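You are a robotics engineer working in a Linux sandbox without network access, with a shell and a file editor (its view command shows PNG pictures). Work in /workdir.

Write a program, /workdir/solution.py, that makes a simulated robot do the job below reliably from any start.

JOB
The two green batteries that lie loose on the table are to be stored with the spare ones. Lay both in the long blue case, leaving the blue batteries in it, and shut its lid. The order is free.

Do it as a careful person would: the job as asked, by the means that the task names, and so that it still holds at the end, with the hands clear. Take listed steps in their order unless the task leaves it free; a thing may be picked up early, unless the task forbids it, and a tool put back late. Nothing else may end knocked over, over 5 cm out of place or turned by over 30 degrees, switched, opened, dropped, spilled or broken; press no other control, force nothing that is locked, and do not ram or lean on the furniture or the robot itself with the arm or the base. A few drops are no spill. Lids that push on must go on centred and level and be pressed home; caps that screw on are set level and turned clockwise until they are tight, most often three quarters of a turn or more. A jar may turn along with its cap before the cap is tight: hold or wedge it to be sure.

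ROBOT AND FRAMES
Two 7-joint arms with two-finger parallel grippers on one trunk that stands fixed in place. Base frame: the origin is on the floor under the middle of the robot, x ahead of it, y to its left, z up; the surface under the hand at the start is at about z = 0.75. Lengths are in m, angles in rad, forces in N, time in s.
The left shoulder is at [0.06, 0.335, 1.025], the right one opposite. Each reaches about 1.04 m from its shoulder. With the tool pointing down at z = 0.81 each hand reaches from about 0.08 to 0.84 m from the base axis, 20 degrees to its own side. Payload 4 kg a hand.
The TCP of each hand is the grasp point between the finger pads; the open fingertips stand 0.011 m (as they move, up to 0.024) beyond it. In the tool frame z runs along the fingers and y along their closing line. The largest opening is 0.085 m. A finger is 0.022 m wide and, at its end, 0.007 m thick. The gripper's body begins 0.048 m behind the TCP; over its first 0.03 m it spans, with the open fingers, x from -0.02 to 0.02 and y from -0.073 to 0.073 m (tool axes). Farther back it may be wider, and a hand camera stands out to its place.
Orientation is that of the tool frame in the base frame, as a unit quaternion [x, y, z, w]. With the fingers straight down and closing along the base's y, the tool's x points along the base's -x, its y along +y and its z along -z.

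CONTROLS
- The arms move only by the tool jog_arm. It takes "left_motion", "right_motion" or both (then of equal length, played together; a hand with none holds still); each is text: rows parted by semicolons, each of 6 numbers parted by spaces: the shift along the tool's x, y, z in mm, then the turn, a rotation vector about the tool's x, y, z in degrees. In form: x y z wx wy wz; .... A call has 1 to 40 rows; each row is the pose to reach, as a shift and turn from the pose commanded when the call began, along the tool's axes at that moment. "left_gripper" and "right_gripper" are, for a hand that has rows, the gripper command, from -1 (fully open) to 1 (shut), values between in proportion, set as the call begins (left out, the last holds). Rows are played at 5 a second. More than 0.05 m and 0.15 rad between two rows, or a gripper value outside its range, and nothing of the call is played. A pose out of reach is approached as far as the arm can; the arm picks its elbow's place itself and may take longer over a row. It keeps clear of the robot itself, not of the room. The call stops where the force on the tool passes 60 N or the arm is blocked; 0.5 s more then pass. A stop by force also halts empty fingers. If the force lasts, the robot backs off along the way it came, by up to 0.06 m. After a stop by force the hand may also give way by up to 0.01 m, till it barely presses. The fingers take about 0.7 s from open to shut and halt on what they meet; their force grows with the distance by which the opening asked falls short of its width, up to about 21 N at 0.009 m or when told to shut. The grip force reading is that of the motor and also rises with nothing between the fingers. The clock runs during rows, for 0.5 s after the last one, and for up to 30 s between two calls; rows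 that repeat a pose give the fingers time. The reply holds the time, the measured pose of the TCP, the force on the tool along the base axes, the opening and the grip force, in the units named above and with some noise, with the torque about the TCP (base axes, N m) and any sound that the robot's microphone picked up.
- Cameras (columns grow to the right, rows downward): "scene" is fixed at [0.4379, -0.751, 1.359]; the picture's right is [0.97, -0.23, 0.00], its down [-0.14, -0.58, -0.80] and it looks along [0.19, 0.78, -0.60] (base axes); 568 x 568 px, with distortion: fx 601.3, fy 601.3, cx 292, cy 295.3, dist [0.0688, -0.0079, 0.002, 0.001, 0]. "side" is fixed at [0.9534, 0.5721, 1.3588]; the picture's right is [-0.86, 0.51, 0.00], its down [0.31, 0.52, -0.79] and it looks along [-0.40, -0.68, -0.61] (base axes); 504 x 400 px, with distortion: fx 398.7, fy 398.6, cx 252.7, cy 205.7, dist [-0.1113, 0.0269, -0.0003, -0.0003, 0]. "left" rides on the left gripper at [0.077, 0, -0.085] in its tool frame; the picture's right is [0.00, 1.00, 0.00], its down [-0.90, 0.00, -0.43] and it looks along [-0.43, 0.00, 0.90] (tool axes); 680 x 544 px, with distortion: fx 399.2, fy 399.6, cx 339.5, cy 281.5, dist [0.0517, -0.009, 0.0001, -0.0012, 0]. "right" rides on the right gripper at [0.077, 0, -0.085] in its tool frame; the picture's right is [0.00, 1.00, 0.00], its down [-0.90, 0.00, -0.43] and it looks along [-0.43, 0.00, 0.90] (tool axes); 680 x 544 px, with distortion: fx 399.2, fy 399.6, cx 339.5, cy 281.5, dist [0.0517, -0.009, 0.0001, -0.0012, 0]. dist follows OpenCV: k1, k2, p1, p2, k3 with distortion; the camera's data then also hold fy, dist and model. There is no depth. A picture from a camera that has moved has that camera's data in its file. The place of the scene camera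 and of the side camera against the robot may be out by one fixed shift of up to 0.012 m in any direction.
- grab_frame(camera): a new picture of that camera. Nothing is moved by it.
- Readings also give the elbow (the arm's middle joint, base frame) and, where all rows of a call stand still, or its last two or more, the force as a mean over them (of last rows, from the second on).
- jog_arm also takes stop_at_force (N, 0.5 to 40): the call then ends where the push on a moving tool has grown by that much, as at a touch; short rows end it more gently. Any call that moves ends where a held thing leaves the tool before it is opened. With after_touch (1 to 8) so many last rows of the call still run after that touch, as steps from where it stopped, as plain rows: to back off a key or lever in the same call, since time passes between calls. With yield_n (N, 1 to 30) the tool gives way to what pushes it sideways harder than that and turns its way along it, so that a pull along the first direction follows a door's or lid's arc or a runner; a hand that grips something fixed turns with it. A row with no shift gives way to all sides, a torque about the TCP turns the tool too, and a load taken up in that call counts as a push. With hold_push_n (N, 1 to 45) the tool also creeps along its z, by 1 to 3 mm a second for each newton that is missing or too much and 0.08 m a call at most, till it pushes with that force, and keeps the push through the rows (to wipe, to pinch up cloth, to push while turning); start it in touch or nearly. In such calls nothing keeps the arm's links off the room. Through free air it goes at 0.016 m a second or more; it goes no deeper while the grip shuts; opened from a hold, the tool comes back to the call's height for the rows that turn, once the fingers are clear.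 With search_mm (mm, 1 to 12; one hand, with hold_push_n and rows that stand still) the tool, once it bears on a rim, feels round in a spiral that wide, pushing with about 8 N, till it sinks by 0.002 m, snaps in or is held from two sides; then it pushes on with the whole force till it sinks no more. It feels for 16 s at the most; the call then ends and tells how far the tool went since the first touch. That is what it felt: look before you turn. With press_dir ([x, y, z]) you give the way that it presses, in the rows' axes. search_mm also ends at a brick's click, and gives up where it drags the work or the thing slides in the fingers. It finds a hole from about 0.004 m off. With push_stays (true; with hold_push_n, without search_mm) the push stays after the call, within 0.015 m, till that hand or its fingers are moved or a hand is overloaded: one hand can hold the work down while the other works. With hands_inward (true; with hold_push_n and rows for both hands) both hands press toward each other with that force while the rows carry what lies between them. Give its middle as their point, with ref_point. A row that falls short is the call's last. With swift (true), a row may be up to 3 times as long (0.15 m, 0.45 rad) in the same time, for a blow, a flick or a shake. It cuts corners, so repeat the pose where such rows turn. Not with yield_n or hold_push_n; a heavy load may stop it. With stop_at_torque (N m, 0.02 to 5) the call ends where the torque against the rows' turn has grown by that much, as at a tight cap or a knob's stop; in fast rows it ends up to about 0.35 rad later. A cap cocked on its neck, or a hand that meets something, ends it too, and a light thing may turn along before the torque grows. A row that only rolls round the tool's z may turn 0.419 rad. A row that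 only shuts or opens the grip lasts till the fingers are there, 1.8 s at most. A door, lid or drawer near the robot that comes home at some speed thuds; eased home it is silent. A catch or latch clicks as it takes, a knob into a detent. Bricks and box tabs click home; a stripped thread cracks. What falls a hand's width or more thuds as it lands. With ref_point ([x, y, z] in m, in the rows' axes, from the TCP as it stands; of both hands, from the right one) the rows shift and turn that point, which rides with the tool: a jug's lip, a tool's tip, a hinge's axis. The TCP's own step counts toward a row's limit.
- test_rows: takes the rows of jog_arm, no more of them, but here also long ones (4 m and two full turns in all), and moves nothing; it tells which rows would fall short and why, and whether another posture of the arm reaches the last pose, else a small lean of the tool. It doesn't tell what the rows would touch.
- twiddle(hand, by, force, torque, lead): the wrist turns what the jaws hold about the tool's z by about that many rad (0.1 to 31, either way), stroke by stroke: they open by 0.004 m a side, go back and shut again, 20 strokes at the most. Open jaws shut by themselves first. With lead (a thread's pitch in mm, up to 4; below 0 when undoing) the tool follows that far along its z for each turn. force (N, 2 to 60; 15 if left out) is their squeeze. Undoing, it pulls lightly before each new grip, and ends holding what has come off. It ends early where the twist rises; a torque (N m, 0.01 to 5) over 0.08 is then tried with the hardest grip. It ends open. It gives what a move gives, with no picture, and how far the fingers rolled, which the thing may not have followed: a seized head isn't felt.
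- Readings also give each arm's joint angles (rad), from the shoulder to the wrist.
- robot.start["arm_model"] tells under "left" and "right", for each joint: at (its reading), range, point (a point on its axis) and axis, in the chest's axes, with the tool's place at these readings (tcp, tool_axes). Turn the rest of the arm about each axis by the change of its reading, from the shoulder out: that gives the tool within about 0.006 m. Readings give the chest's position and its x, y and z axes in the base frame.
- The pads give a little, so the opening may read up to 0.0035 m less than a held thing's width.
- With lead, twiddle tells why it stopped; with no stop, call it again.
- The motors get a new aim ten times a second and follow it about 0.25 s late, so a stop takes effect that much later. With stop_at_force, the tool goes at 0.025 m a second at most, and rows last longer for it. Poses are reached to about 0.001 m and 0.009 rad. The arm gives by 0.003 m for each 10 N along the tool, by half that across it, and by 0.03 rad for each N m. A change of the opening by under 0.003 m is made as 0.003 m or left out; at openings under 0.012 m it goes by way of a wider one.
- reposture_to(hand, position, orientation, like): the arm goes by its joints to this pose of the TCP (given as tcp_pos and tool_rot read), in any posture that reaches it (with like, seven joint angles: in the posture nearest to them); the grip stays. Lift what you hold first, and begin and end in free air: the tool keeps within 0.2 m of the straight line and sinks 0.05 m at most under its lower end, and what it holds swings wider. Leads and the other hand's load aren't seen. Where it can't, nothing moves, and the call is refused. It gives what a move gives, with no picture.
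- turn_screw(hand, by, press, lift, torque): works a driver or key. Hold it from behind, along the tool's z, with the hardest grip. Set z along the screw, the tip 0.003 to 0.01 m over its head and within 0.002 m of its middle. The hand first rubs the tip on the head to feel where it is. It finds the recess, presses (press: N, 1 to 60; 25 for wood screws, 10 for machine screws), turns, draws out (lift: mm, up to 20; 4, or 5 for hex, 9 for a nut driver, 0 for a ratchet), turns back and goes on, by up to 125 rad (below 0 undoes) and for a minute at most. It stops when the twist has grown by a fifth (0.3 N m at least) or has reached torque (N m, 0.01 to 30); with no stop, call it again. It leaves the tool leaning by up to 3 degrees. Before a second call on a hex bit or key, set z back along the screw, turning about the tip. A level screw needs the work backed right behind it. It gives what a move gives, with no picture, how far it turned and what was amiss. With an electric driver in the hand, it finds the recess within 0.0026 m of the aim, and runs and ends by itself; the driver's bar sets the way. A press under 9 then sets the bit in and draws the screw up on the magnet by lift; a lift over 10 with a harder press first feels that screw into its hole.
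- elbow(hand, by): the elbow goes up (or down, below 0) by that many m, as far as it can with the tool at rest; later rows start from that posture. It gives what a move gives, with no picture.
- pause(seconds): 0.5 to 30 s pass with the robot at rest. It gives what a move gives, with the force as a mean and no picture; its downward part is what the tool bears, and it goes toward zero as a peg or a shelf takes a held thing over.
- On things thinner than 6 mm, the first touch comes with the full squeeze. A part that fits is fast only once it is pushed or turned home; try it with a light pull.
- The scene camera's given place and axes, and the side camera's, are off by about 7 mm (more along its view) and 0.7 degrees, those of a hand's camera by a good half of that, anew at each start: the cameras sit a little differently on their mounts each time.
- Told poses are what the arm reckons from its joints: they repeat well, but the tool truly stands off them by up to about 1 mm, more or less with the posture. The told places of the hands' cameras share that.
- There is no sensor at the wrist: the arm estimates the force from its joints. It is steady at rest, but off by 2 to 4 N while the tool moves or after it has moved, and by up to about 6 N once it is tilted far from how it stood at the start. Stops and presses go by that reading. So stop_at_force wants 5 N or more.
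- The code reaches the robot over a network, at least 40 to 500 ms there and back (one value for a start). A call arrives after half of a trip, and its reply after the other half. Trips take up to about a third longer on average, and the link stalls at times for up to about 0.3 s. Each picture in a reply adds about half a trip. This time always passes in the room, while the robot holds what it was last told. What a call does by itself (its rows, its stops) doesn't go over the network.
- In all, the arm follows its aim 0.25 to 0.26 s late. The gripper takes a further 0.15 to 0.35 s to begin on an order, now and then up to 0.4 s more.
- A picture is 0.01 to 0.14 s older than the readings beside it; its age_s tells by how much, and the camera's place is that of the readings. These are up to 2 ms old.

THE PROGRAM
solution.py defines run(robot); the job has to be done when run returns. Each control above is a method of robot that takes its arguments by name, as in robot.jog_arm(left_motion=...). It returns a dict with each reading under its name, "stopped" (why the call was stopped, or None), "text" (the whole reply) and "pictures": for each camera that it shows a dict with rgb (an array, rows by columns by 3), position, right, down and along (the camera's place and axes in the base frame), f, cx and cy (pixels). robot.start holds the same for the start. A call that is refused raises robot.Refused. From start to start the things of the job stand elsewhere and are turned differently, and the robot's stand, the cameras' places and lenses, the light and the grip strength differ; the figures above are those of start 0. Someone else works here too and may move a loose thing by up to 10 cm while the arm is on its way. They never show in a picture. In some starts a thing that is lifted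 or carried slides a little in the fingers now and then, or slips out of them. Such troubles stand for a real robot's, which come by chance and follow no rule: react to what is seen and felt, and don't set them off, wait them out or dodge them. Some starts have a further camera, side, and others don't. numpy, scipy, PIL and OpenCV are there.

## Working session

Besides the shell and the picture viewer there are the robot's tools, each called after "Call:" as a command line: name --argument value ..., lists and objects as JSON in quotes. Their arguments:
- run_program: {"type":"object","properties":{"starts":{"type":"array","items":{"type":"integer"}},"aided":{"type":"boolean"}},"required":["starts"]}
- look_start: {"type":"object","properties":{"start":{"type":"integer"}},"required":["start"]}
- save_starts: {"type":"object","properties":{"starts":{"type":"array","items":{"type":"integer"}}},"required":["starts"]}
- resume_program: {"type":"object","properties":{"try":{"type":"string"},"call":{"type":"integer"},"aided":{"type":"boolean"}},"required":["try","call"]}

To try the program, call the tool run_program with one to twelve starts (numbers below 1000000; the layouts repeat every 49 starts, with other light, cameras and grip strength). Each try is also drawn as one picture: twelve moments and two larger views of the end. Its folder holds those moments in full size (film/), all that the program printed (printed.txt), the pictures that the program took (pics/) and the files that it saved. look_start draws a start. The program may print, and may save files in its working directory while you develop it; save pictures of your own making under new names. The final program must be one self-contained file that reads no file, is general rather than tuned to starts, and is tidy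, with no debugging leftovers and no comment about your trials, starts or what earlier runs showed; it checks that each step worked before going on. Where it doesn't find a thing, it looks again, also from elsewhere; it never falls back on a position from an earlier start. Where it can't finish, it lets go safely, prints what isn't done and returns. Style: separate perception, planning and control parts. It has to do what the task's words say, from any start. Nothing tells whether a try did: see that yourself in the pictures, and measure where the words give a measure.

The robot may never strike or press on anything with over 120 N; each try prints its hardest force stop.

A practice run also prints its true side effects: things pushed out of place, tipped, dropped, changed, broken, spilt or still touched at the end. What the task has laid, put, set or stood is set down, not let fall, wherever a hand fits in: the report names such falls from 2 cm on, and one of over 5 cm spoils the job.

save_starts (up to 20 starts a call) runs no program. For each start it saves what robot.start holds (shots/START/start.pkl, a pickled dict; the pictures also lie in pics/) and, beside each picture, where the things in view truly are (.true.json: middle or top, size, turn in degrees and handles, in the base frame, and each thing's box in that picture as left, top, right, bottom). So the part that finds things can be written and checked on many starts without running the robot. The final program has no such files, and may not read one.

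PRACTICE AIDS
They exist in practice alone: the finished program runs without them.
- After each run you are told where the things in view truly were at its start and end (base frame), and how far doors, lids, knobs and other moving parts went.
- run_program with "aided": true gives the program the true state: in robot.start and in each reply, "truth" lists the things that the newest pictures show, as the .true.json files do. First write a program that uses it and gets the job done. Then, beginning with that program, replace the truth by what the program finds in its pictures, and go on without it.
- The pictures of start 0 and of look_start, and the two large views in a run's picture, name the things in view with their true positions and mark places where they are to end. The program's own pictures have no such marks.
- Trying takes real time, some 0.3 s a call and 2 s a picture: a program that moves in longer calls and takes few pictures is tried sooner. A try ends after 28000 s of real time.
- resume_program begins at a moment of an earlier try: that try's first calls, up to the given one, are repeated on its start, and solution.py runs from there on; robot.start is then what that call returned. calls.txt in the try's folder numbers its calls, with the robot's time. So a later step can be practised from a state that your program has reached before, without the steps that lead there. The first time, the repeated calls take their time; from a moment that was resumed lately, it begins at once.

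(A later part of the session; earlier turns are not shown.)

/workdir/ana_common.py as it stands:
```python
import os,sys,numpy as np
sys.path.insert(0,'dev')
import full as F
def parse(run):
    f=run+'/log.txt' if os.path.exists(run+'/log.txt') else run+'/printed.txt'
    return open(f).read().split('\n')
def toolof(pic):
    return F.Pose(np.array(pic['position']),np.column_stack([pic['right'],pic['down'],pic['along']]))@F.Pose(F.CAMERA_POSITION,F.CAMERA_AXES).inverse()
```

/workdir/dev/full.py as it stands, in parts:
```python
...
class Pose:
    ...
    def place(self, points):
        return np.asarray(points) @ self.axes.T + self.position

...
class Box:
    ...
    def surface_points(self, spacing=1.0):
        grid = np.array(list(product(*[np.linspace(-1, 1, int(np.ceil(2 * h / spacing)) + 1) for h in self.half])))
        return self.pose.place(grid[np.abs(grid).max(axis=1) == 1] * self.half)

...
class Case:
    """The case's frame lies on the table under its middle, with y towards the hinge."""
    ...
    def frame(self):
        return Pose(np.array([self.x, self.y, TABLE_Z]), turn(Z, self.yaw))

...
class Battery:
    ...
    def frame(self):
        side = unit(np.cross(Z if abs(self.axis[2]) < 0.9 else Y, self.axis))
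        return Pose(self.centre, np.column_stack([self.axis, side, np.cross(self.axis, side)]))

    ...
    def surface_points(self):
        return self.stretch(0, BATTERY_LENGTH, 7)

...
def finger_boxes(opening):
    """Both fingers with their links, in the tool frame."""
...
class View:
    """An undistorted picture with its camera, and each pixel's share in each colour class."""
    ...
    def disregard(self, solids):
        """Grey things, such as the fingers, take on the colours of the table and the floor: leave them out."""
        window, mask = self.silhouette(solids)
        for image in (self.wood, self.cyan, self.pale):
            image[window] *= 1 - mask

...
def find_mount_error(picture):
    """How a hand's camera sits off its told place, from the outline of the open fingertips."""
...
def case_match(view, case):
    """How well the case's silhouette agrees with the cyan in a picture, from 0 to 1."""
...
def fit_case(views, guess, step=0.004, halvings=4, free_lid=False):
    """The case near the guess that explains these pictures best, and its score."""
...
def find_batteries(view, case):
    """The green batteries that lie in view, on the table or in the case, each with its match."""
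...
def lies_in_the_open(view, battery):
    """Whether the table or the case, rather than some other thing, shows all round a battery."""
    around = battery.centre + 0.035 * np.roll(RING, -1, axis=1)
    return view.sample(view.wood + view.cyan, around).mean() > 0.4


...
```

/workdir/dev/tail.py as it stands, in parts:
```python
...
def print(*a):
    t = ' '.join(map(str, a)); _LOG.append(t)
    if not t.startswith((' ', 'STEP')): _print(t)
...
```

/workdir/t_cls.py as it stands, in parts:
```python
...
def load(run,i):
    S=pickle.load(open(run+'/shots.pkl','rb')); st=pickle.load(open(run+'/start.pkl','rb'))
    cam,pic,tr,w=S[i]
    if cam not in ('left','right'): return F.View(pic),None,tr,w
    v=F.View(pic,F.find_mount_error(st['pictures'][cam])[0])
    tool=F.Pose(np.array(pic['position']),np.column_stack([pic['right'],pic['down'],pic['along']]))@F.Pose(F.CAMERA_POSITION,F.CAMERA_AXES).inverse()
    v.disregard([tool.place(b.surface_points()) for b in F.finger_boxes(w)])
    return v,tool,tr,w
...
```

Call:
run_program --starts '[1060,1074,1072,25,26,27]' --aided true

```text
start 1060: the program ran to its end; ended at 227 s after 116 calls; force stops 0; side effects: none; picture: runs/013_start1060/film.png
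truly, at the start (base frame, m): remote battery middle [0.658, 0.016, 0.757], turned -77.0 degrees; blue case top [0.824, 0.078, 0.754], turned 35.0 degrees; remote battery middle [0.598, 0.123, 0.757], turned -48.0 degrees; blue case lid middle [0.803, 0.107, 0.809], turned to 79.9 degrees (shut 0.0, open 95.0)
truly, at the end (base frame, m): remote battery middle [0.87, 0.104, 0.761], turned -114.0 degrees; blue case top [0.825, 0.077, 0.754], turned 35.0 degrees; remote battery middle [0.842, 0.078, 0.761], turned -78.0 degrees; blue case lid middle [0.825, 0.077, 0.775], turned to -0.0 degrees (shut 0.0, open 95.0)
truly, parts that move: blue case lid turns from 0 (shut) to 95 (open) degrees: 79.9 at the start, -0 to 89.2 on the way, -0 at the end; pink case lid turns from 0 (shut) to 95 (open) degrees: -0 at the start, -0 to -0 on the way, -0 at the end
Done: both green batteries lie in the case and its lid is shut.

start 1074: the program ran to its end; ended at 207 s after 108 calls; force stops 0; side effects: none; picture: runs/013_start1074/film.png
truly, at the start (base frame, m): remote battery middle [0.678, -0.07, 0.757], turned 0.0 degrees; blue case top [0.874, -0.04, 0.754], turned 117.0 degrees; remote battery middle [0.744, 0.304, 0.757], turned 158.0 degrees; blue case lid middle [0.842, -0.056, 0.809], turned to 79.9 degrees (shut 0.0, open 95.0)
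truly, at the end (base frame, m): remote battery middle [0.849, 0.012, 0.761], turned 31.0 degrees; blue case top [0.875, -0.04, 0.754], turned 117.0 degrees; remote battery middle [0.861, -0.004, 0.761], turned -148.0 degrees; blue case lid middle [0.875, -0.039, 0.775], turned to -0.0 degrees (shut 0.0, open 95.0)
truly, parts that move: blue case lid turns from 0 (shut) to 95 (open) degrees: 79.9 at the start, -0 to 79.9 on the way, -0 at the end; pink case lid turns from 0 (shut) to 95 (open) degrees: -0 at the start, -0 to -0 on the way, -0 at the end; test button slides from 0 (shut) to 3 (open) mm: -0 at the start, -0 to -0 on the way, -0 at the end
Trying again: the case is not where it was.
Trying again: the case is not where it was.
Done: both green batteries lie in the case and its lid is shut.

start 1072: the program ran to its end; ended at 194 s after 78 calls; force stops 0; side effects: none; picture: runs/013_start1072/film.png
truly, at the start (base frame, m): remote battery middle [0.913, 0.009, 0.757], turned -129.0 degrees; blue case top [0.652, 0.253, 0.754], turned 174.0 degrees; remote battery middle [0.683, 0.139, 0.757], turned -55.0 degrees; blue case lid middle [0.648, 0.217, 0.809], turned to 79.9 degrees (shut 0.0, open 95.0); blue case middle [0.652, 0.253, 0.76], turned 174.0 degrees; new battery middle [0.72, 0.266, 0.761], turned 176.0 degrees; remote control middle [0.862, 0.54, 0.763], turned -86.0 degrees; new battery middle [0.716, 0.25, 0.761], turned 173.0 degrees; plastic pot plant middle [0.864, 0.634, 0.823], turned -90.0 degrees; new battery middle [0.708, 0.234, 0.761], turned -2.0 degrees; reverse button middle [0.897, 0.533, 0.777], slid to -0.0 (shut 0.0, open 0.002); forward button middle [0.896, 0.55, 0.777], slid to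 -0.0 (shut 0.0, open 0.002)
truly, at the end (base frame, m): remote battery middle [0.612, 0.248, 0.761], turned 174.0 degrees; blue case top [0.652, 0.253, 0.754], turned 174.0 degrees; remote battery middle [0.615, 0.273, 0.761], turned 175.0 degrees; blue case lid middle [0.652, 0.254, 0.775], turned to -0.0 degrees (shut 0.0, open 95.0)
truly, parts that move: blue case lid turns from 0 (shut) to 95 (open) degrees: 79.9 at the start, -0 to 79.9 on the way, -0 at the end; reverse button slides from 0 (shut) to 2 (open) mm: -0 at the start, -0 to -0 on the way, -0 at the end; forward button slides from 0 (shut) to 2 (open) mm: -0 at the start, -0 to -0 on the way, -0 at the end; pink case lid turns from 0 (shut) to 95 (open) degrees: -0 at the start, -0 to -0 on the way, -0 at the end
Done: both green batteries lie in the case and its lid is shut.

start 25: the program ran to its end; ended at 187 s after 103 calls; force stops 0; side effects: none; picture: runs/013_start25/film.png
truly, at the start (base frame, m): remote battery middle [0.646, -0.314, 0.757], turned -18.0 degrees; blue case top [0.593, -0.159, 0.754], turned 48.0 degrees; remote battery middle [0.78, 0.218, 0.757], turned -125.0 degrees; blue case lid middle [0.566, -0.135, 0.809], turned to 79.9 degrees (shut 0.0, open 95.0); new battery middle [0.564, -0.222, 0.761], turned 50.0 degrees; new battery middle [0.553, -0.209, 0.761], turned 47.0 degrees; new battery middle [0.544, -0.194, 0.761], turned -128.0 degrees; blue case middle [0.593, -0.159, 0.76], turned 48.0 degrees
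truly, at the end (base frame, m): remote battery middle [0.618, -0.148, 0.761], turned -132.0 degrees; blue case top [0.593, -0.159, 0.754], turned 48.0 degrees; remote battery middle [0.594, -0.133, 0.761], turned -132.0 degrees; blue case lid middle [0.594, -0.16, 0.775], turned to -0.0 degrees (shut 0.0, open 95.0); new battery middle [0.564, -0.222, 0.761], turned 50.0 degrees
truly, parts that move: blue case lid turns from 0 (shut) to 95 (open) degrees: 79.9 at the start, -0 to 79.9 on the way, -0 at the end; test button slides from 0 (shut) to 3 (open) mm: -0 at the start, -0 to -0 on the way, -0 at the end; reverse button slides from 0 (shut) to 2 (open) mm: -0 at the start, -0 to -0 on the way, -0 at the end; forward button slides from 0 (shut) to 2 (open) mm: -0 at the start, -0 to -0 on the way, -0 at the end; pink case lid turns from 0 (shut) to 95 (open) degrees: -0 at the start, -0 to -0 on the way, -0 at the end
Done: both green batteries lie in the case and its lid is shut.

start 26: the program ran to its end; ended at 146 s after 80 calls; force stops 0; side effects: none; picture: runs/013_start26/film.png
truly, at the start (base frame, m): remote battery middle [0.615, -0.129, 0.757], turned -69.0 degrees; blue case top [0.72, 0.009, 0.754], turned -78.0 degrees; remote battery middle [0.731, 0.379, 0.757], turned 57.0 degrees; blue case lid middle [0.755, 0.016, 0.809], turned to 79.9 degrees (shut 0.0, open 95.0); new battery middle [0.687, 0.069, 0.761], turned -76.0 degrees; blue case middle [0.72, 0.009, 0.76], turned -78.0 degrees; new battery middle [0.703, 0.071, 0.761], turned -79.0 degrees; new battery middle [0.721, 0.068, 0.761], turned 106.0 degrees
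truly, at the end (base frame, m): remote battery middle [0.719, -0.036, 0.761], turned 102.0 degrees; blue case top [0.72, 0.009, 0.754], turned -78.0 degrees; remote battery middle [0.746, -0.03, 0.761], turned 102.0 degrees; blue case lid middle [0.719, 0.009, 0.775], turned to -0.0 degrees (shut 0.0, open 95.0)
truly, parts that move: blue case lid turns from 0 (shut) to 95 (open) degrees: 79.9 at the start, -0 to 79.9 on the way, -0 at the end; pink case lid turns from 0 (shut) to 95 (open) degrees: -0 at the start, -0 to -0 on the way, -0 at the end; clear case lid turns from 0 (shut) to 95 (open) degrees: -0 at the start, -0 to -0 on the way, -0 at the end
Done: both green batteries lie in the case and its lid is shut.

start 27: the program ran to its end; ended at 149 s after 78 calls; force stops 0; side effects: none; picture: runs/013_start27/film.png
truly, at the start (base frame, m): remote battery middle [0.644, 0.1, 0.757], turned -102.0 degrees; blue case top [0.547, 0.267, 0.754], turned 112.0 degrees; remote battery middle [0.883, 0.309, 0.757], turned 135.0 degrees; blue case lid middle [0.514, 0.253, 0.809], turned to 79.9 degrees (shut 0.0, open 95.0); blue case middle [0.547, 0.267, 0.76], turned 112.0 degrees; new battery middle [0.557, 0.208, 0.761], turned -64.0 degrees; new battery middle [0.575, 0.209, 0.761], turned 111.0 degrees; new battery middle [0.591, 0.214, 0.761], turned 114.0 degrees
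truly, at the end (base frame, m): remote battery middle [0.544, 0.312, 0.761], turned -67.0 degrees; blue case top [0.548, 0.267, 0.754], turned 112.0 degrees; remote battery middle [0.524, 0.303, 0.761], turned -67.0 degrees; blue case lid middle [0.548, 0.267, 0.775], turned to -0.0 degrees (shut 0.0, open 95.0); blue case middle [0.548, 0.267, 0.76], turned 112.0 degrees
truly, parts that move: blue case lid turns from 0 (shut) to 95 (open) degrees: 79.9 at the start, -0 to 79.9 on the way, -0 at the end; reverse button slides from 0 (shut) to 2 (open) mm: -0 at the start, -0 to -0 on the way, -0 at the end; forward button slides from 0 (shut) to 2 (open) mm: -0 at the start, -0 to -0 on the way, -0 at the end; pink case lid turns from 0 (shut) to 95 (open) degrees: -0 at the start, -0 to -0 on the way, -0 at the end; clear case lid turns from 0 (shut) to 95 (open) degrees: -0 at the start, -0 to -0 on the way, -0 at the end
Trying again: the left hand was stopped on its way.
Trying again: the left hand was stopped on its way.
Done: both green batteries lie in the case and its lid is shut.
```

```bash
cd /workdir && grep -v '^  #.*jog_.*\]  $' runs/013_start27/log.txt | cut -c1-330 | sed -n 8,70p; echo; grep -n -B6 -A3 'Trying' runs/013_start1074/log.txt | cut -c1-230; grep -h 'watch' runs/013*/log.txt | tr '\n' ';'; grep -c HIGHCARRY runs/013*/log.txt
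```

```text
  #3 t13.2 repo l [0.5548, 0.2668, 0.9498] F[2.6, 3.3, -2.2] w0.0853 q[0.2, 0.5, 0.0, 1.5, 0.2, 1.1, -1.4]  
  #5 shot 0 left remote[0.644, 0.1, 0.757]y-102.0 remote[0.883, 0.309, 0.757]y135.0 blue c[0.514, 0.253, 0.809]y79.9 blue c[0.547, 0.267, 0.76]y112.0
 note_case 0.5461 0.2650 y112.2 lid 78.9 m0.99
 find_batteries: [] (0.0s)
STEP stored 0 loose ['[0.6462 0.0989 0.757 ] y-100', '[0.8895 0.3035 0.757 ] y134'] inspected True carrier None
  #6 shot 1 scene remote[0.644, 0.1, 0.757]y-102.0 remote[0.883, 0.309, 0.757]y135.0 blue c[0.514, 0.253, 0.809]y79.9 blue c[0.547, 0.267, 0.76]y112.0
 watch 0.044 usual 0.044
 plan_transfer: pitch 0 ends True over 0.0 limit 3.9 left cost 0.0 goal [0.6462 0.0989 0.7723] tilt 0 reach 0.633 (1.5s)
 home_in left cost 0.0 goal [0.6462 0.0989 0.7723] tilt 0 reach 0.633 
  #8 t22.9 repo l [0.6464, 0.0984, 0.9497] F[2.6, 2.4, -1.9] w0.0853 q[0.4, 0.9, -0.0, 0.8, 0.0, 1.4, -0.2]  
  #10 shot 2 left remote[0.644, 0.1, 0.757]y-102.0 remote[0.883, 0.309, 0.757]y135.0 blue c[0.514, 0.253, 0.809]y79.9 blue c[0.547, 0.267, 0.76]y112.0
 find_batteries: ['[0.6438 0.0994 0.757 ] y-102 m1.00'] (0.0s)
  #13 shot 3 left remote[0.644, 0.1, 0.757]y-102.0 remote[0.883, 0.309, 0.757]y135.0 blue c[0.514, 0.253, 0.809]y79.9 blue c[0.547, 0.267, 0.76]y112.0
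 find_batteries: ['[0.6439 0.0985 0.757 ] y-103 m1.00'] (0.0s)
STEP stored 0 loose ['[0.8895 0.3035 0.757 ] y134'] inspected True carrier left
  #17 shot 4 left remote[0.643, 0.099, 0.785]y-102.0 remote[0.883, 0.309, 0.757]y135.0 blue c[0.514, 0.253, 0.809]y79.9 blue c[0.547, 0.267, 0.76]y112.0
 find_held: [-0.   0.  15.8] [0. 1. 0.] world [0.6436 0.0987 0.7845] y-102 (0.0s)
  #18 shot 5 scene remote[0.644, 0.099, 0.785]y-102.0 remote[0.883, 0.309, 0.757]y135.0 blue c[0.514, 0.253, 0.809]y79.9 blue c[0.547, 0.267, 0.76]y112.0
 watch 0.025 usual 0.044
  #19 test_rows every row is in reach
 home_in left cost 0.9 goal [0.5443 0.3118 0.7774] tilt 0 reach 0.488 LOW
  #24 shot 6 left remote[0.544, 0.311, 0.79]y-67.0 remote[0.883, 0.309, 0.757]y135.0 blue c[0.514, 0.253, 0.809]y79.9 blue c[0.547, 0.267, 0.76]y112.0
 find_held: [ 0.2  0.  15.8] [0. 1. 0.] world [0.5441 0.3111 0.7899] y-68 (0.0s)
 note_case 0.5458 0.2655 y112.2 lid 78.9 m0.97
STEP stored 0 loose ['[0.8895 0.3035 0.757 ] y134'] inspected False carrier None
  #30 t58.1 repo l [0.5495, 0.2717, 0.9504] F[0.0, 1.2, -2.5] w0.0584 q[0.2, 0.5, 0.0, 1.6, 0.2, 1.1, -1.3]  
  #32 shot 7 left remote[0.543, 0.312, 0.761]y-67.0 remote[0.883, 0.309, 0.757]y135.0 blue c[0.514, 0.253, 0.809]y79.9 blue c[0.547, 0.267, 0.76]y112.0
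 note_case 0.5461 0.2653 y112.2 lid 78.9 m0.99
 find_batteries: ['[0.5429 0.3108 0.761 ] y-67 m1.00'] (0.0s)
STEP stored 1 loose ['[0.8895 0.3035 0.757 ] y134'] inspected True carrier None
  #33 shot 8 scene remote[0.543, 0.312, 0.761]y-67.0 remote[0.883, 0.309, 0.757]y135.0 blue c[0.514, 0.253, 0.809]y79.9 blue c[0.547, 0.267, 0.76]y112.0
 watch 0.046 usual 0.044
 plan_transfer: pitch 39 ends True over 0.0 limit 4.5 left cost 1.3 goal [0.8852 0.2993 0.7745] tilt 39 reach 0.705 (1.4s)
 home_in left cost 1.3 goal [0.8852 0.2993 0.7745] tilt 39 reach 0.705 
  #35 t67.2 repo l [0.8408, 0.2561, 0.9494] F[1.1, 4.3, -1.6] w0.0853 q[0.3, 1.0, 0.0, 0.7, 0.6, 1.1, -1.3]  
  #37 shot 9 left remote[0.543, 0.312, 0.761]y-67.0 remote[0.883, 0.309, 0.757]y135.0 blue c[0.514, 0.253, 0.809]y79.9 blue c[0.547, 0.267, 0.76]y112.0
 find_batteries: ['[0.883  0.3082 0.757 ] y134 m1.00', '[0.9664 0.5207 0.757 ] y57 m0.40'] (0.1s)
STEP stored 1 loose ['[0.883  0.3082 0.757 ] y134'] inspected True carrier None
  #38 shot 10 scene remote[0.543, 0.312, 0.761]y-67.0 remote[0.883, 0.309, 0.757]y135.0 blue c[0.514, 0.253, 0.809]y79.9 blue c[0.547, 0.267, 0.76]y112.0
 watch 0.042 usual 0.044
 plan_transfer: pitch 39 ends True over 0.0 limit 4.5 left cost 1.1 goal [0.8786 0.3041 0.7745] tilt 39 reach 0.697 (1.4s)
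 home_in left cost 1.1 goal [0.8786 0.3041 0.7745] tilt 39 reach 0.697 
  #40 shot 11 left remote[0.543, 0.312, 0.761]y-67.0 remote[0.883, 0.309, 0.757]y135.0 blue c[0.514, 0.253, 0.809]y79.9 blue c[0.547, 0.267, 0.76]y112.0
 find_batteries: ['[0.8816 0.3092 0.757 ] y136 m1.00', '[0.9671 0.5191 0.757 ] y61 m0.40'] (0.1s)
  #43 shot 12 left remote[0.543, 0.312, 0.761]y-67.0 remote[0.883, 0.309, 0.757]y135.0 blue c[0.514, 0.253, 0.809]y79.9 blue c[0.547, 0.267, 0.76]y112.0
 find_batteries: ['[0.8824 0.3094 0.757 ] y135 m1.00'] (0.0s)
STEP stored 1 loose [] inspected True carrier left
  #47 shot 13 left remote[0.543, 0.312, 0.761]y-67.0 remote[0.883, 0.309, 0.785]y135.0 blue c[0.514, 0.253, 0.809]y79.9 blue c[0.547, 0.267, 0.76]y112.0
 find_held: [-6.1  0.  17.4] [ 0. -1.  0.] world [0.8825 0.3099 0.7852] y135 (0.0s)
  #48 shot 14 scene remote[0.543, 0.312, 0.761]y-67.0 remote[0.882, 0.309, 0.784]y135.0 blue c[0.514, 0.253, 0.809]y79.9
 watch 0.041 usual 0.044
  #49 test_rows every row is in reach
 home_in left cost 1.6 goal [0.5252 0.3043 0.7797] tilt 30 reach 0.610 LOW
  #54 shot 15 left remote[0.543, 0.312, 0.761]y-67.0 remote[0.522, 0.303, 0.789]y-68.0 blue c[0.514, 0.253, 0.809]y79.9 blue c[0.547, 0.267, 0.76]y112.0
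 find_held: [-6.1  0.  16.4] [ 0. -1.  0.] world [0.5226 0.3025 0.7902] y-68 (0.0s)
 note_case 0.5476 0.2658 y112.8 lid 78.9 m0.97
STEP stored 1 loose [] inspected False carrier None
  #59 t108.1 jog_ l [0.5665, 0.3227, 0.9319] F[1.9, -0.3, -1.2] w0.0584 q[0.3, 1.1, 1.0, 0.9, -0.8, 2.1, -3.1]  {'left hand out of reach, approached as far as the arm can': 'row 2 (row 2: joint 6, 7 at its end (1 is at the shoulder); short by 0.018 m and 0.017 rad)'}
Trying again: the left hand was stopped on its way.
STEP stored 1 loose [] inspected False carrier None
  #60 t109.2 jog_ l [0.5642, 0.323, 0.94] F[2.5, -0.2, -0.5] w0.0584 q[0.3, 1.1, 1.1, 0.9, -0.8, 2.1, -3.1]  {'left hand out of reach, approached as far as the arm can': 'row 1 (row 1: joint 6, 7 at its end (1 is at the shoulder); short by 0.01 m and 0.0 rad)'}
Trying again: the left hand was stopped on its way.
STEP stored 1 loose [] inspected False carrier None

21-  #8 t26.5 repo l [0.32, 0.4601, 1.0544] F[0.6, 0.8, 0.0] w0.0851 q[-0.3, -0.0, 0.1, 1.9, 0.0, 1.3, 0.5]  
22-  #9 t27.4 jog_ l [0.3199, 0.4602, 1.0545] F[1.2, 1.0, 0.9] w0.0851 q[-0.3, -0.0, 0.1, 1.9, 0.0, 1.3, 0.5]  
23-  #10 t30.9 repo r [0.8792, -0.038, 0.9509] F[-0.8, 0.0, 0.4] w0.0851 q[0.3, 1.0, -0.1, 0.8, -0.0, 0.6, 0.2]  
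24-  #11 t32.6 jog_ r [0.8787, -0.0392, 0.899] F[0.3, -1.1, 0.3] w0.0 q[0.3, 1.1, -0.1, 0.9, -0.0, 0.5, 0.2]  
25-  #12 shot 2 right remote[0.678, -0.07, 0.757]y0.0 remote[0.744, 0.304, 0.757]y158.0 blue c[0.842, -0.056, 0.809]y79.9 blue c[0.874, -0.04, 0.76]y117.0
26- find_case: None (0.0s)
27:Trying again: the case is not where it was.
28-STEP stored 0 loose ['[0.7426 0.3027 0.757 ] y157', '[ 0.6726 -0.0715  0.757 ] y-1'] inspected True carrier None
29-  #13 t34.1 jog_ r [0.8789, -0.0389, 0.95] F[1.1, 0.8, 1.8] w0.0 q[0.3, 1.0, -0.1, 0.8, -0.0, 0.6, 0.2]  
30-  #14 t37.7 repo r [0.3198, -0.4604, 1.0548] F[-1.0, -0.9, 0.9] w0.0 q[-0.3, -0.0, 0.1, 1.9, 0.0, 1.3, 0.5]  
--
48-  #23 t53.0 repo l [0.3196, 0.4601, 1.0547] F[1.5, 1.4, 1.1] w0.0851 q[-0.3, -0.0, 0.1, 1.9, 0.0, 1.3, 0.5]  
49-  #24 t53.9 jog_ l [0.3201, 0.46, 1.0547] F[1.4, 1.3, 0.8] w0.0851 q[-0.3, -0.0, 0.1, 1.9, 0.0, 1.3, 0.5]  
50-  #25 t57.6 repo r [0.8786, -0.0392, 0.9503] F[0.2, 0.7, -0.6] w0.0851 q[0.3, 1.0, -0.1, 0.8, -0.1, 0.6, 0.2]  
51-  #26 t59.2 jog_ r [0.8785, -0.0396, 0.8999] F[-0.5, 0.4, 1.1] w0.0 q[0.3, 1.1, -0.1, 0.9, -0.1, 0.5, 0.3]  
52-  #27 shot 7 right remote[0.678, -0.07, 0.757]y0.0 remote[0.744, 0.304, 0.757]y158.0 blue c[0.842, -0.056, 0.809]y79.9 blue c[0.874, -0.04, 0.76]y117.0
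53- find_case: None (0.0s)
54:Trying again: the case is not where it was.
55-STEP stored 0 loose ['[0.7426 0.3027 0.757 ] y157', '[ 0.6726 -0.0715  0.757 ] y-1'] inspected True carrier None
56-  #28 t60.7 jog_ r [0.8787, -0.0398, 0.9498] F[-0.7, -0.4, 0.6] w0.0 q[0.3, 1.0, -0.1, 0.8, -0.1, 0.6, 0.2]  
57-  #29 t64.3 repo r [0.3194, -0.4595, 1.0546] F[-0.3, 0.7, 1.0] w0.0 q[-0.4, -0.0, 0.1, 1.9, 0.0, 1.3, 0.5]  
 watch 0.027 usual 0.014; watch 0.030 usual 0.014; watch 0.036 usual 0.014; watch 0.021 usual 0.014; watch 0.025 usual 0.014; watch 0.024 usual 0.014; watch 0.009 usual 0.010; watch 0.007 usual 0.010; watch 0.008 usual 0.010; watch 0.017 usual 0.010; watch 0.012 usual 0.010; watch 0.026 usual 0.001; watch 0.027 usual 0.001; watch 0.024 usual 0.001; watch 0.004 usual 0.001; watch 0.027 usual 0.001; watch 0.002 usual 0.001; watch 0.003 usual 0.001; watch 0.001 usual 0.001; watch 0.002 usual 0.001; watch 0.001 usual 0.001; watch 0.001 usual 0.001; watch 0.001 usual 0.001; watch 0.002 usual 0.001; watch 0.002 usual 0.001; watch 0.005 usual 0.003; watch 0.005 usual 0.003; watch 0.004 usual 0.003; watch 0.008 usual 0.003; watch 0.008 usual 0.003; watch 0.044 usual 0.044; watch 0.025 usual 0.044; watch 0.046 usual 0.044; watch 0.042 usual 0.044; watch 0.041 usual 0.044;runs/013_start1060/log.txt:1
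runs/013_start1072/log.txt:1
runs/013_start1074/log.txt:0
runs/013_start25/log.txt:0
runs/013_start26/log.txt:0
runs/013_start27/log.txt:0
```

```bash
cd /workdir && python t_cls.py 013_start1074:2 013_start27:9 010_start1060:15 010_start1060:19 010_start1060:18 010_start1060:20 && cat > t_fp.py <<'EOF'
import pickle,sys,glob,numpy as np
from ana_common import *
def views(run):
    S=pickle.load(open(run+'/shots.pkl','rb')); st=pickle.load(open(run+'/start.pkl','rb'))
    me={c:F.find_mount_error(st['pictures'][c])[0] for c in('left','right')}
    for i,(cam,pic,tr,w) in enumerate(S):
        if cam not in me: continue
        v=F.View(pic,me[cam]); tool=toolof(pic)
        v.disregard([tool.place(b.surface_points()) for b in F.finger_boxes(w)])
        yield i,v,tool,tr,w
def truecase(tr):
    c=[x for x in tr if x['name']=='blue case' and ('centre' in x or 'top' in x)]; l=[x for x in tr if x['name']=='blue case lid']
    if not c: return None
    return F.Case(*c[0].get('centre',c[0].get('top'))[:2],c[0]['yaw']*F.DEG,(l[0]['now'] if l else 80)*F.DEG)
if __name__=='__main__':
  for run in sorted(sum([glob.glob(a) for a in sys.argv[1:]],[])):
    for i,v,tool,tr,w in views(run):
        B=[np.array(x['centre']) for x in tr if x['name']=='remote battery']
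        if any(b[2]>0.77 for b in B): continue
        case=truecase(tr)
        for b,m in F.find_batteries(v,case):
            d=min([np.linalg.norm(b.centre-x) for x in B]+[9])
            if d>0.006: print(run[5:],i,'FP' if d>0.03 else 'off',b.centre.round(3),f'd{d*1000:.0f} m{m:.2f} open',F.lies_in_the_open(v,b))
        if case:
            m=F.case_match(v,F.fit_case([v],case,0.002,3)[0])
            if m<0.85 and np.linalg.norm(tool.position[:2]-case.frame.position[:2])<0.1: print(run[5:],i,f'case match {m:.2f}')
EOF
python t_fp.py 'runs/009*' 'runs/010*' 'runs/013*' | awk '{print}' | head -70
```

```text
009_start14 7 off [ 0.715 -0.005  0.761] d18 m1.00 open True
010_start1051 14 off [0.817 0.001 0.761] d15 m1.00 open True
010_start1051 15 off [0.817 0.001 0.761] d15 m1.00 open True
010_start1060 15 off [0.85  0.075 0.761] d18 m1.00 open True
010_start1060 19 off [0.851 0.072 0.761] d20 m1.00 open True
010_start1060 19 off [0.839 0.068 0.761] d20 m1.00 open True
010_start1060 21 off [0.834 0.085 0.761] d6 m1.00 open True
010_start1060 23 off [0.857 0.072 0.761] d24 m0.83 open True
010_start1060 26 off [0.85  0.075 0.761] d17 m1.00 open True
010_start1060 32 off [0.836 0.085 0.761] d8 m1.00 open True
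010_start1060 34 off [0.845 0.061 0.761] d29 m0.81 open True
010_start1060 37 off [0.851 0.074 0.761] d18 m1.00 open True
010_start1060 41 off [0.84  0.068 0.761] d20 m1.00 open True
010_start1060 43 off [0.837 0.085 0.761] d7 m1.00 open True
010_start1060 45 off [0.858 0.071 0.761] d25 m0.89 open True
010_start1060 48 off [0.85  0.074 0.761] d18 m1.00 open True
010_start1060 52 off [0.839 0.068 0.761] d19 m1.00 open True
010_start1060 54 off [0.835 0.085 0.761] d7 m1.00 open True
010_start1060 56 off [0.858 0.072 0.761] d24 m0.83 open True
010_start1060 59 off [0.85  0.074 0.761] d17 m1.00 open True
010_start1060 65 off [0.837 0.084 0.761] d7 m1.00 open True
010_start1060 67 off [0.858 0.07  0.761] d26 m0.87 open True
010_start1060 70 off [0.851 0.073 0.761] d19 m0.93 open True
010_start1060 74 off [0.84  0.069 0.761] d19 m1.00 open True
010_start1060 76 off [0.836 0.085 0.761] d7 m1.00 open True
010_start1060 78 off [0.857 0.071 0.761] d24 m0.82 open True
010_start1060 81 off [0.85  0.074 0.761] d18 m1.00 open True
010_start1060 81 off [0.835 0.086 0.761] d7 m0.96 open True
010_start1060 85 off [0.84  0.068 0.761] d20 m1.00 open True
010_start1060 85 off [0.847 0.085 0.761] d7 m1.00 open True
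010_start1060 87 off [0.835 0.085 0.761] d7 m1.00 open True
010_start1060 89 off [0.857 0.07  0.761] d24 m0.85 open True
010_start1060 92 off [0.85  0.073 0.761] d18 m1.00 open True
010_start1060 96 off [0.839 0.069 0.761] d19 m1.00 open True
010_start1060 98 off [0.838 0.084 0.761] d7 m1.00 open True
010_start1060 100 off [0.857 0.072 0.761] d24 m0.83 open True
010_start1060 103 off [0.851 0.074 0.761] d18 m0.96 open True
010_start1060 107 off [0.839 0.068 0.761] d19 m1.00 open True
010_start1060 109 off [0.834 0.085 0.761] d6 m1.00 open True
010_start1060 111 off [0.844 0.061 0.761] d28 m0.80 open True
010_start1060 114 off [0.851 0.074 0.761] d18 m1.00 open True
010_start1060 118 off [0.851 0.08  0.761] d13 m1.00 open True
010_start1060 120 off [0.836 0.085 0.761] d8 m1.00 open True
010_start1060 122 off [0.856 0.073 0.761] d23 m0.81 open True
010_start1060 125 off [0.85  0.074 0.761] d18 m1.00 open True
010_start1060 129 off [0.84  0.069 0.761] d19 m1.00 open True
010_start1060 131 off [0.834 0.085 0.761] d6 m1.00 open True
010_start1060 133 off [0.845 0.062 0.761] d28 m0.79 open True
010_start1060 136 off [0.85  0.074 0.761] d18 m1.00 open True
010_start1060 140 off [0.84  0.068 0.761] d20 m1.00 open True
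010_start1060 142 off [0.835 0.085 0.761] d7 m1.00 open True
010_start1060 144 off [0.858 0.072 0.761] d24 m0.80 open True
010_start1060 147 off [0.85  0.073 0.761] d18 m1.00 open True
010_start1060 151 off [0.838 0.07  0.761] d17 m1.00 open True
010_start1060 155 off [0.857 0.072 0.761] d23 m0.85 open True
010_start1060 158 off [0.85  0.074 0.761] d18 m1.00 open True
010_start1060 162 off [0.838 0.069 0.761] d18 m1.00 open True
010_start1060 166 off [0.843 0.061 0.761] d28 m0.84 open True
010_start1060 169 off [0.852 0.074 0.761] d19 m0.94 open True
010_start1060 173 off [0.839 0.069 0.761] d19 m1.00 open True
010_start1060 173 off [0.851 0.074 0.761] d19 m1.00 open True
010_start1060 175 off [0.835 0.084 0.761] d7 m1.00 open True
010_start1060 177 off [0.858 0.07  0.761] d25 m0.87 open True
010_start1060 180 off [0.85  0.075 0.761] d17 m1.00 open True
010_start1060 184 off [0.838 0.069 0.761] d18 m1.00 open True
010_start1060 186 off [0.835 0.085 0.761] d8 m1.00 open True
010_start1060 188 off [0.858 0.072 0.761] d24 m0.82 open True
013_start1074 2 case match 0.57
013_start1074 5 FP [ 0.929 -0.623  0.757] d607 m0.36 open False
013_start1074 7 case match 0.57
```

View /workdir/pics/m.png

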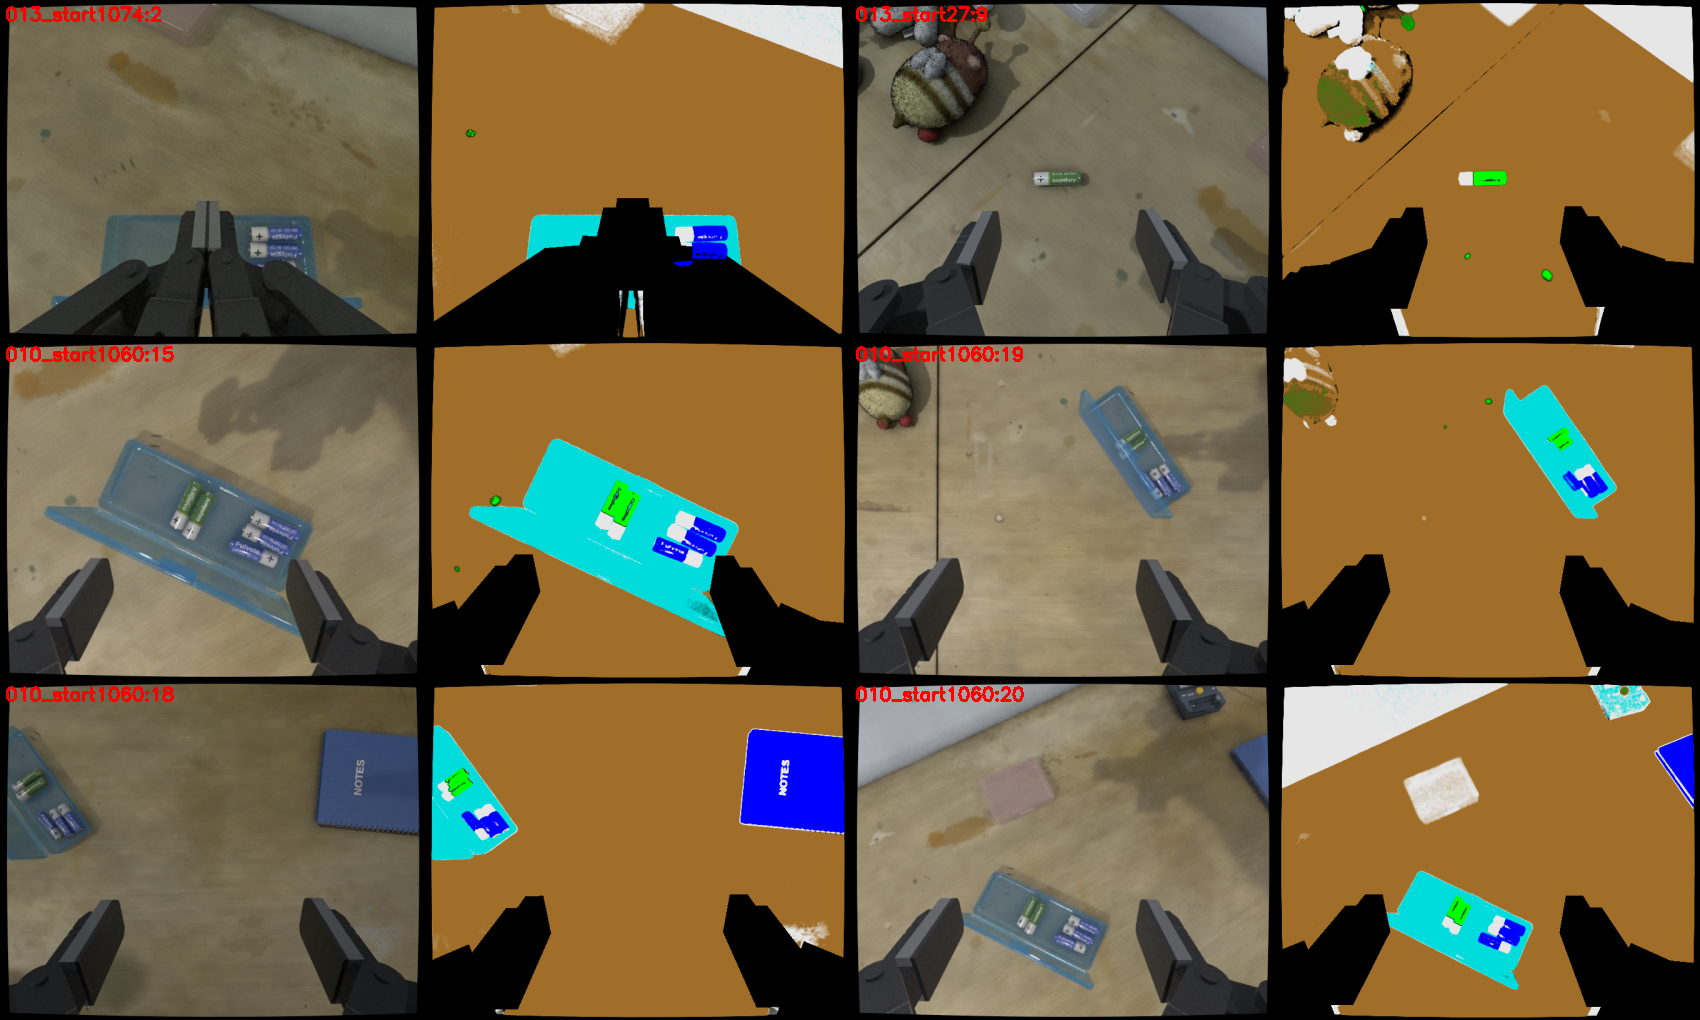

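```bash
cd /workdir && python t_cls.py 009_start14:7 010_start1051:14 && grep -B3 -A4 'shot 7 ' runs/009_start14/log.txt | cut -c1-200; grep -B3 -A4 'shot 14 ' runs/010_start1051/log.txt | cut -c1-200
```

```text
  #35 t74.1 jog_ l [0.597, 0.0427, 0.9505] F[0.1, 3.1, -2.0] w0.0852 q[0.6, 0.5, -0.1, 1.8, 1.1, 0.6, -1.6]  
  #36 t82.7 repo l [0.7919, 0.1345, 0.9497] F[-1.8, 0.2, -1.7] w0.0852 q[0.1, 1.0, -0.1, 0.7, -0.4, 1.2, 1.1]  
  #37 t84.2 jog_ l [0.7919, 0.1343, 0.8998] F[-1.0, 0.1, -0.7] w0.0343 q[0.1, 1.0, -0.1, 0.8, -0.4, 1.1, 1.2]  
  #38 shot 7 left remote[0.699, -0.012, 0.761]y-153.0 remote[0.817, 0.088, 0.757]y-64.0 blue c[0.703, 0.059, 0.809]y79.9 blue c[0.671, 0.043, 0.76]y-64.0
 find_batteries: ['[ 0.7149 -0.0045  0.761 ] y27 m1.00', '[0.8176 0.0876 0.757 ] y-63 m1.00'] (0.1s)
  #39 t85.1 jog_ l [0.7929, 0.1354, 0.9001] F[-1.0, 0.2, -0.6] w0.0343 q[0.1, 1.0, -0.1, 0.8, -0.4, 1.1, 1.2]  
  #40 t87.0 jog_ l [0.8148, 0.0925, 0.8063] F[-1.1, 0.5, -1.5] w0.0343 q[0.1, 1.2, -0.1, 0.7, -0.4, 1.0, 1.2]  
  #41 shot 8 left remote[0.699, -0.012, 0.761]y-153.0 remote[0.817, 0.088, 0.757]y-64.0 blue c[0.703, 0.059, 0.809]y79.9 blue c[0.671, 0.043, 0.76]y-64.0
 plan_push: left cost 0.5 goal [0.8083 0.0968 0.8558] tilt 24 reach 0.672 (0.0s)
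 home_in left cost 0.5 goal [0.8083 0.0968 0.8558] tilt 24 reach 0.672
  #66 t135.0 jog_ l [0.8028, 0.1006, 0.9002] F[-0.8, -0.7, -1.7] w0.0 q[0.2, 1.0, -0.0, 0.8, -0.1, 0.9, 0.4]  
  #67 shot 14 left remote[0.788, 0.036, 0.761]y58.0 remote[0.83, 0.009, 0.761]y29.0 blue c[0.801, 0.071, 0.809]y79.9 blue c[0.782, 0.04, 0.76]y-32.0
 note_case 0.7846 0.0404 y328.4 lid 78.9 m0.99
  #68 t136.1 jog_ l [0.8026, 0.1005, 0.9005] F[-0.8, -0.3, -1.7] w0.0 q[0.2, 1.0, -0.0, 0.8, -0.1, 0.9, 0.4]  
  #69 t137.1 jog_ l [0.8082, 0.0963, 0.8841] F[0.8, 0.9, -1.8] w0.0 q[0.3, 1.0, -0.0, 0.8, -0.1, 0.9, 0.4]  
  #70 shot 15 left remote[0.788, 0.036, 0.761]y58.0 remote[0.83, 0.009, 0.761]y29.0 blue c[0.801, 0.071, 0.809]y79.9 blue c[0.782, 0.04, 0.76]y-32.0
```

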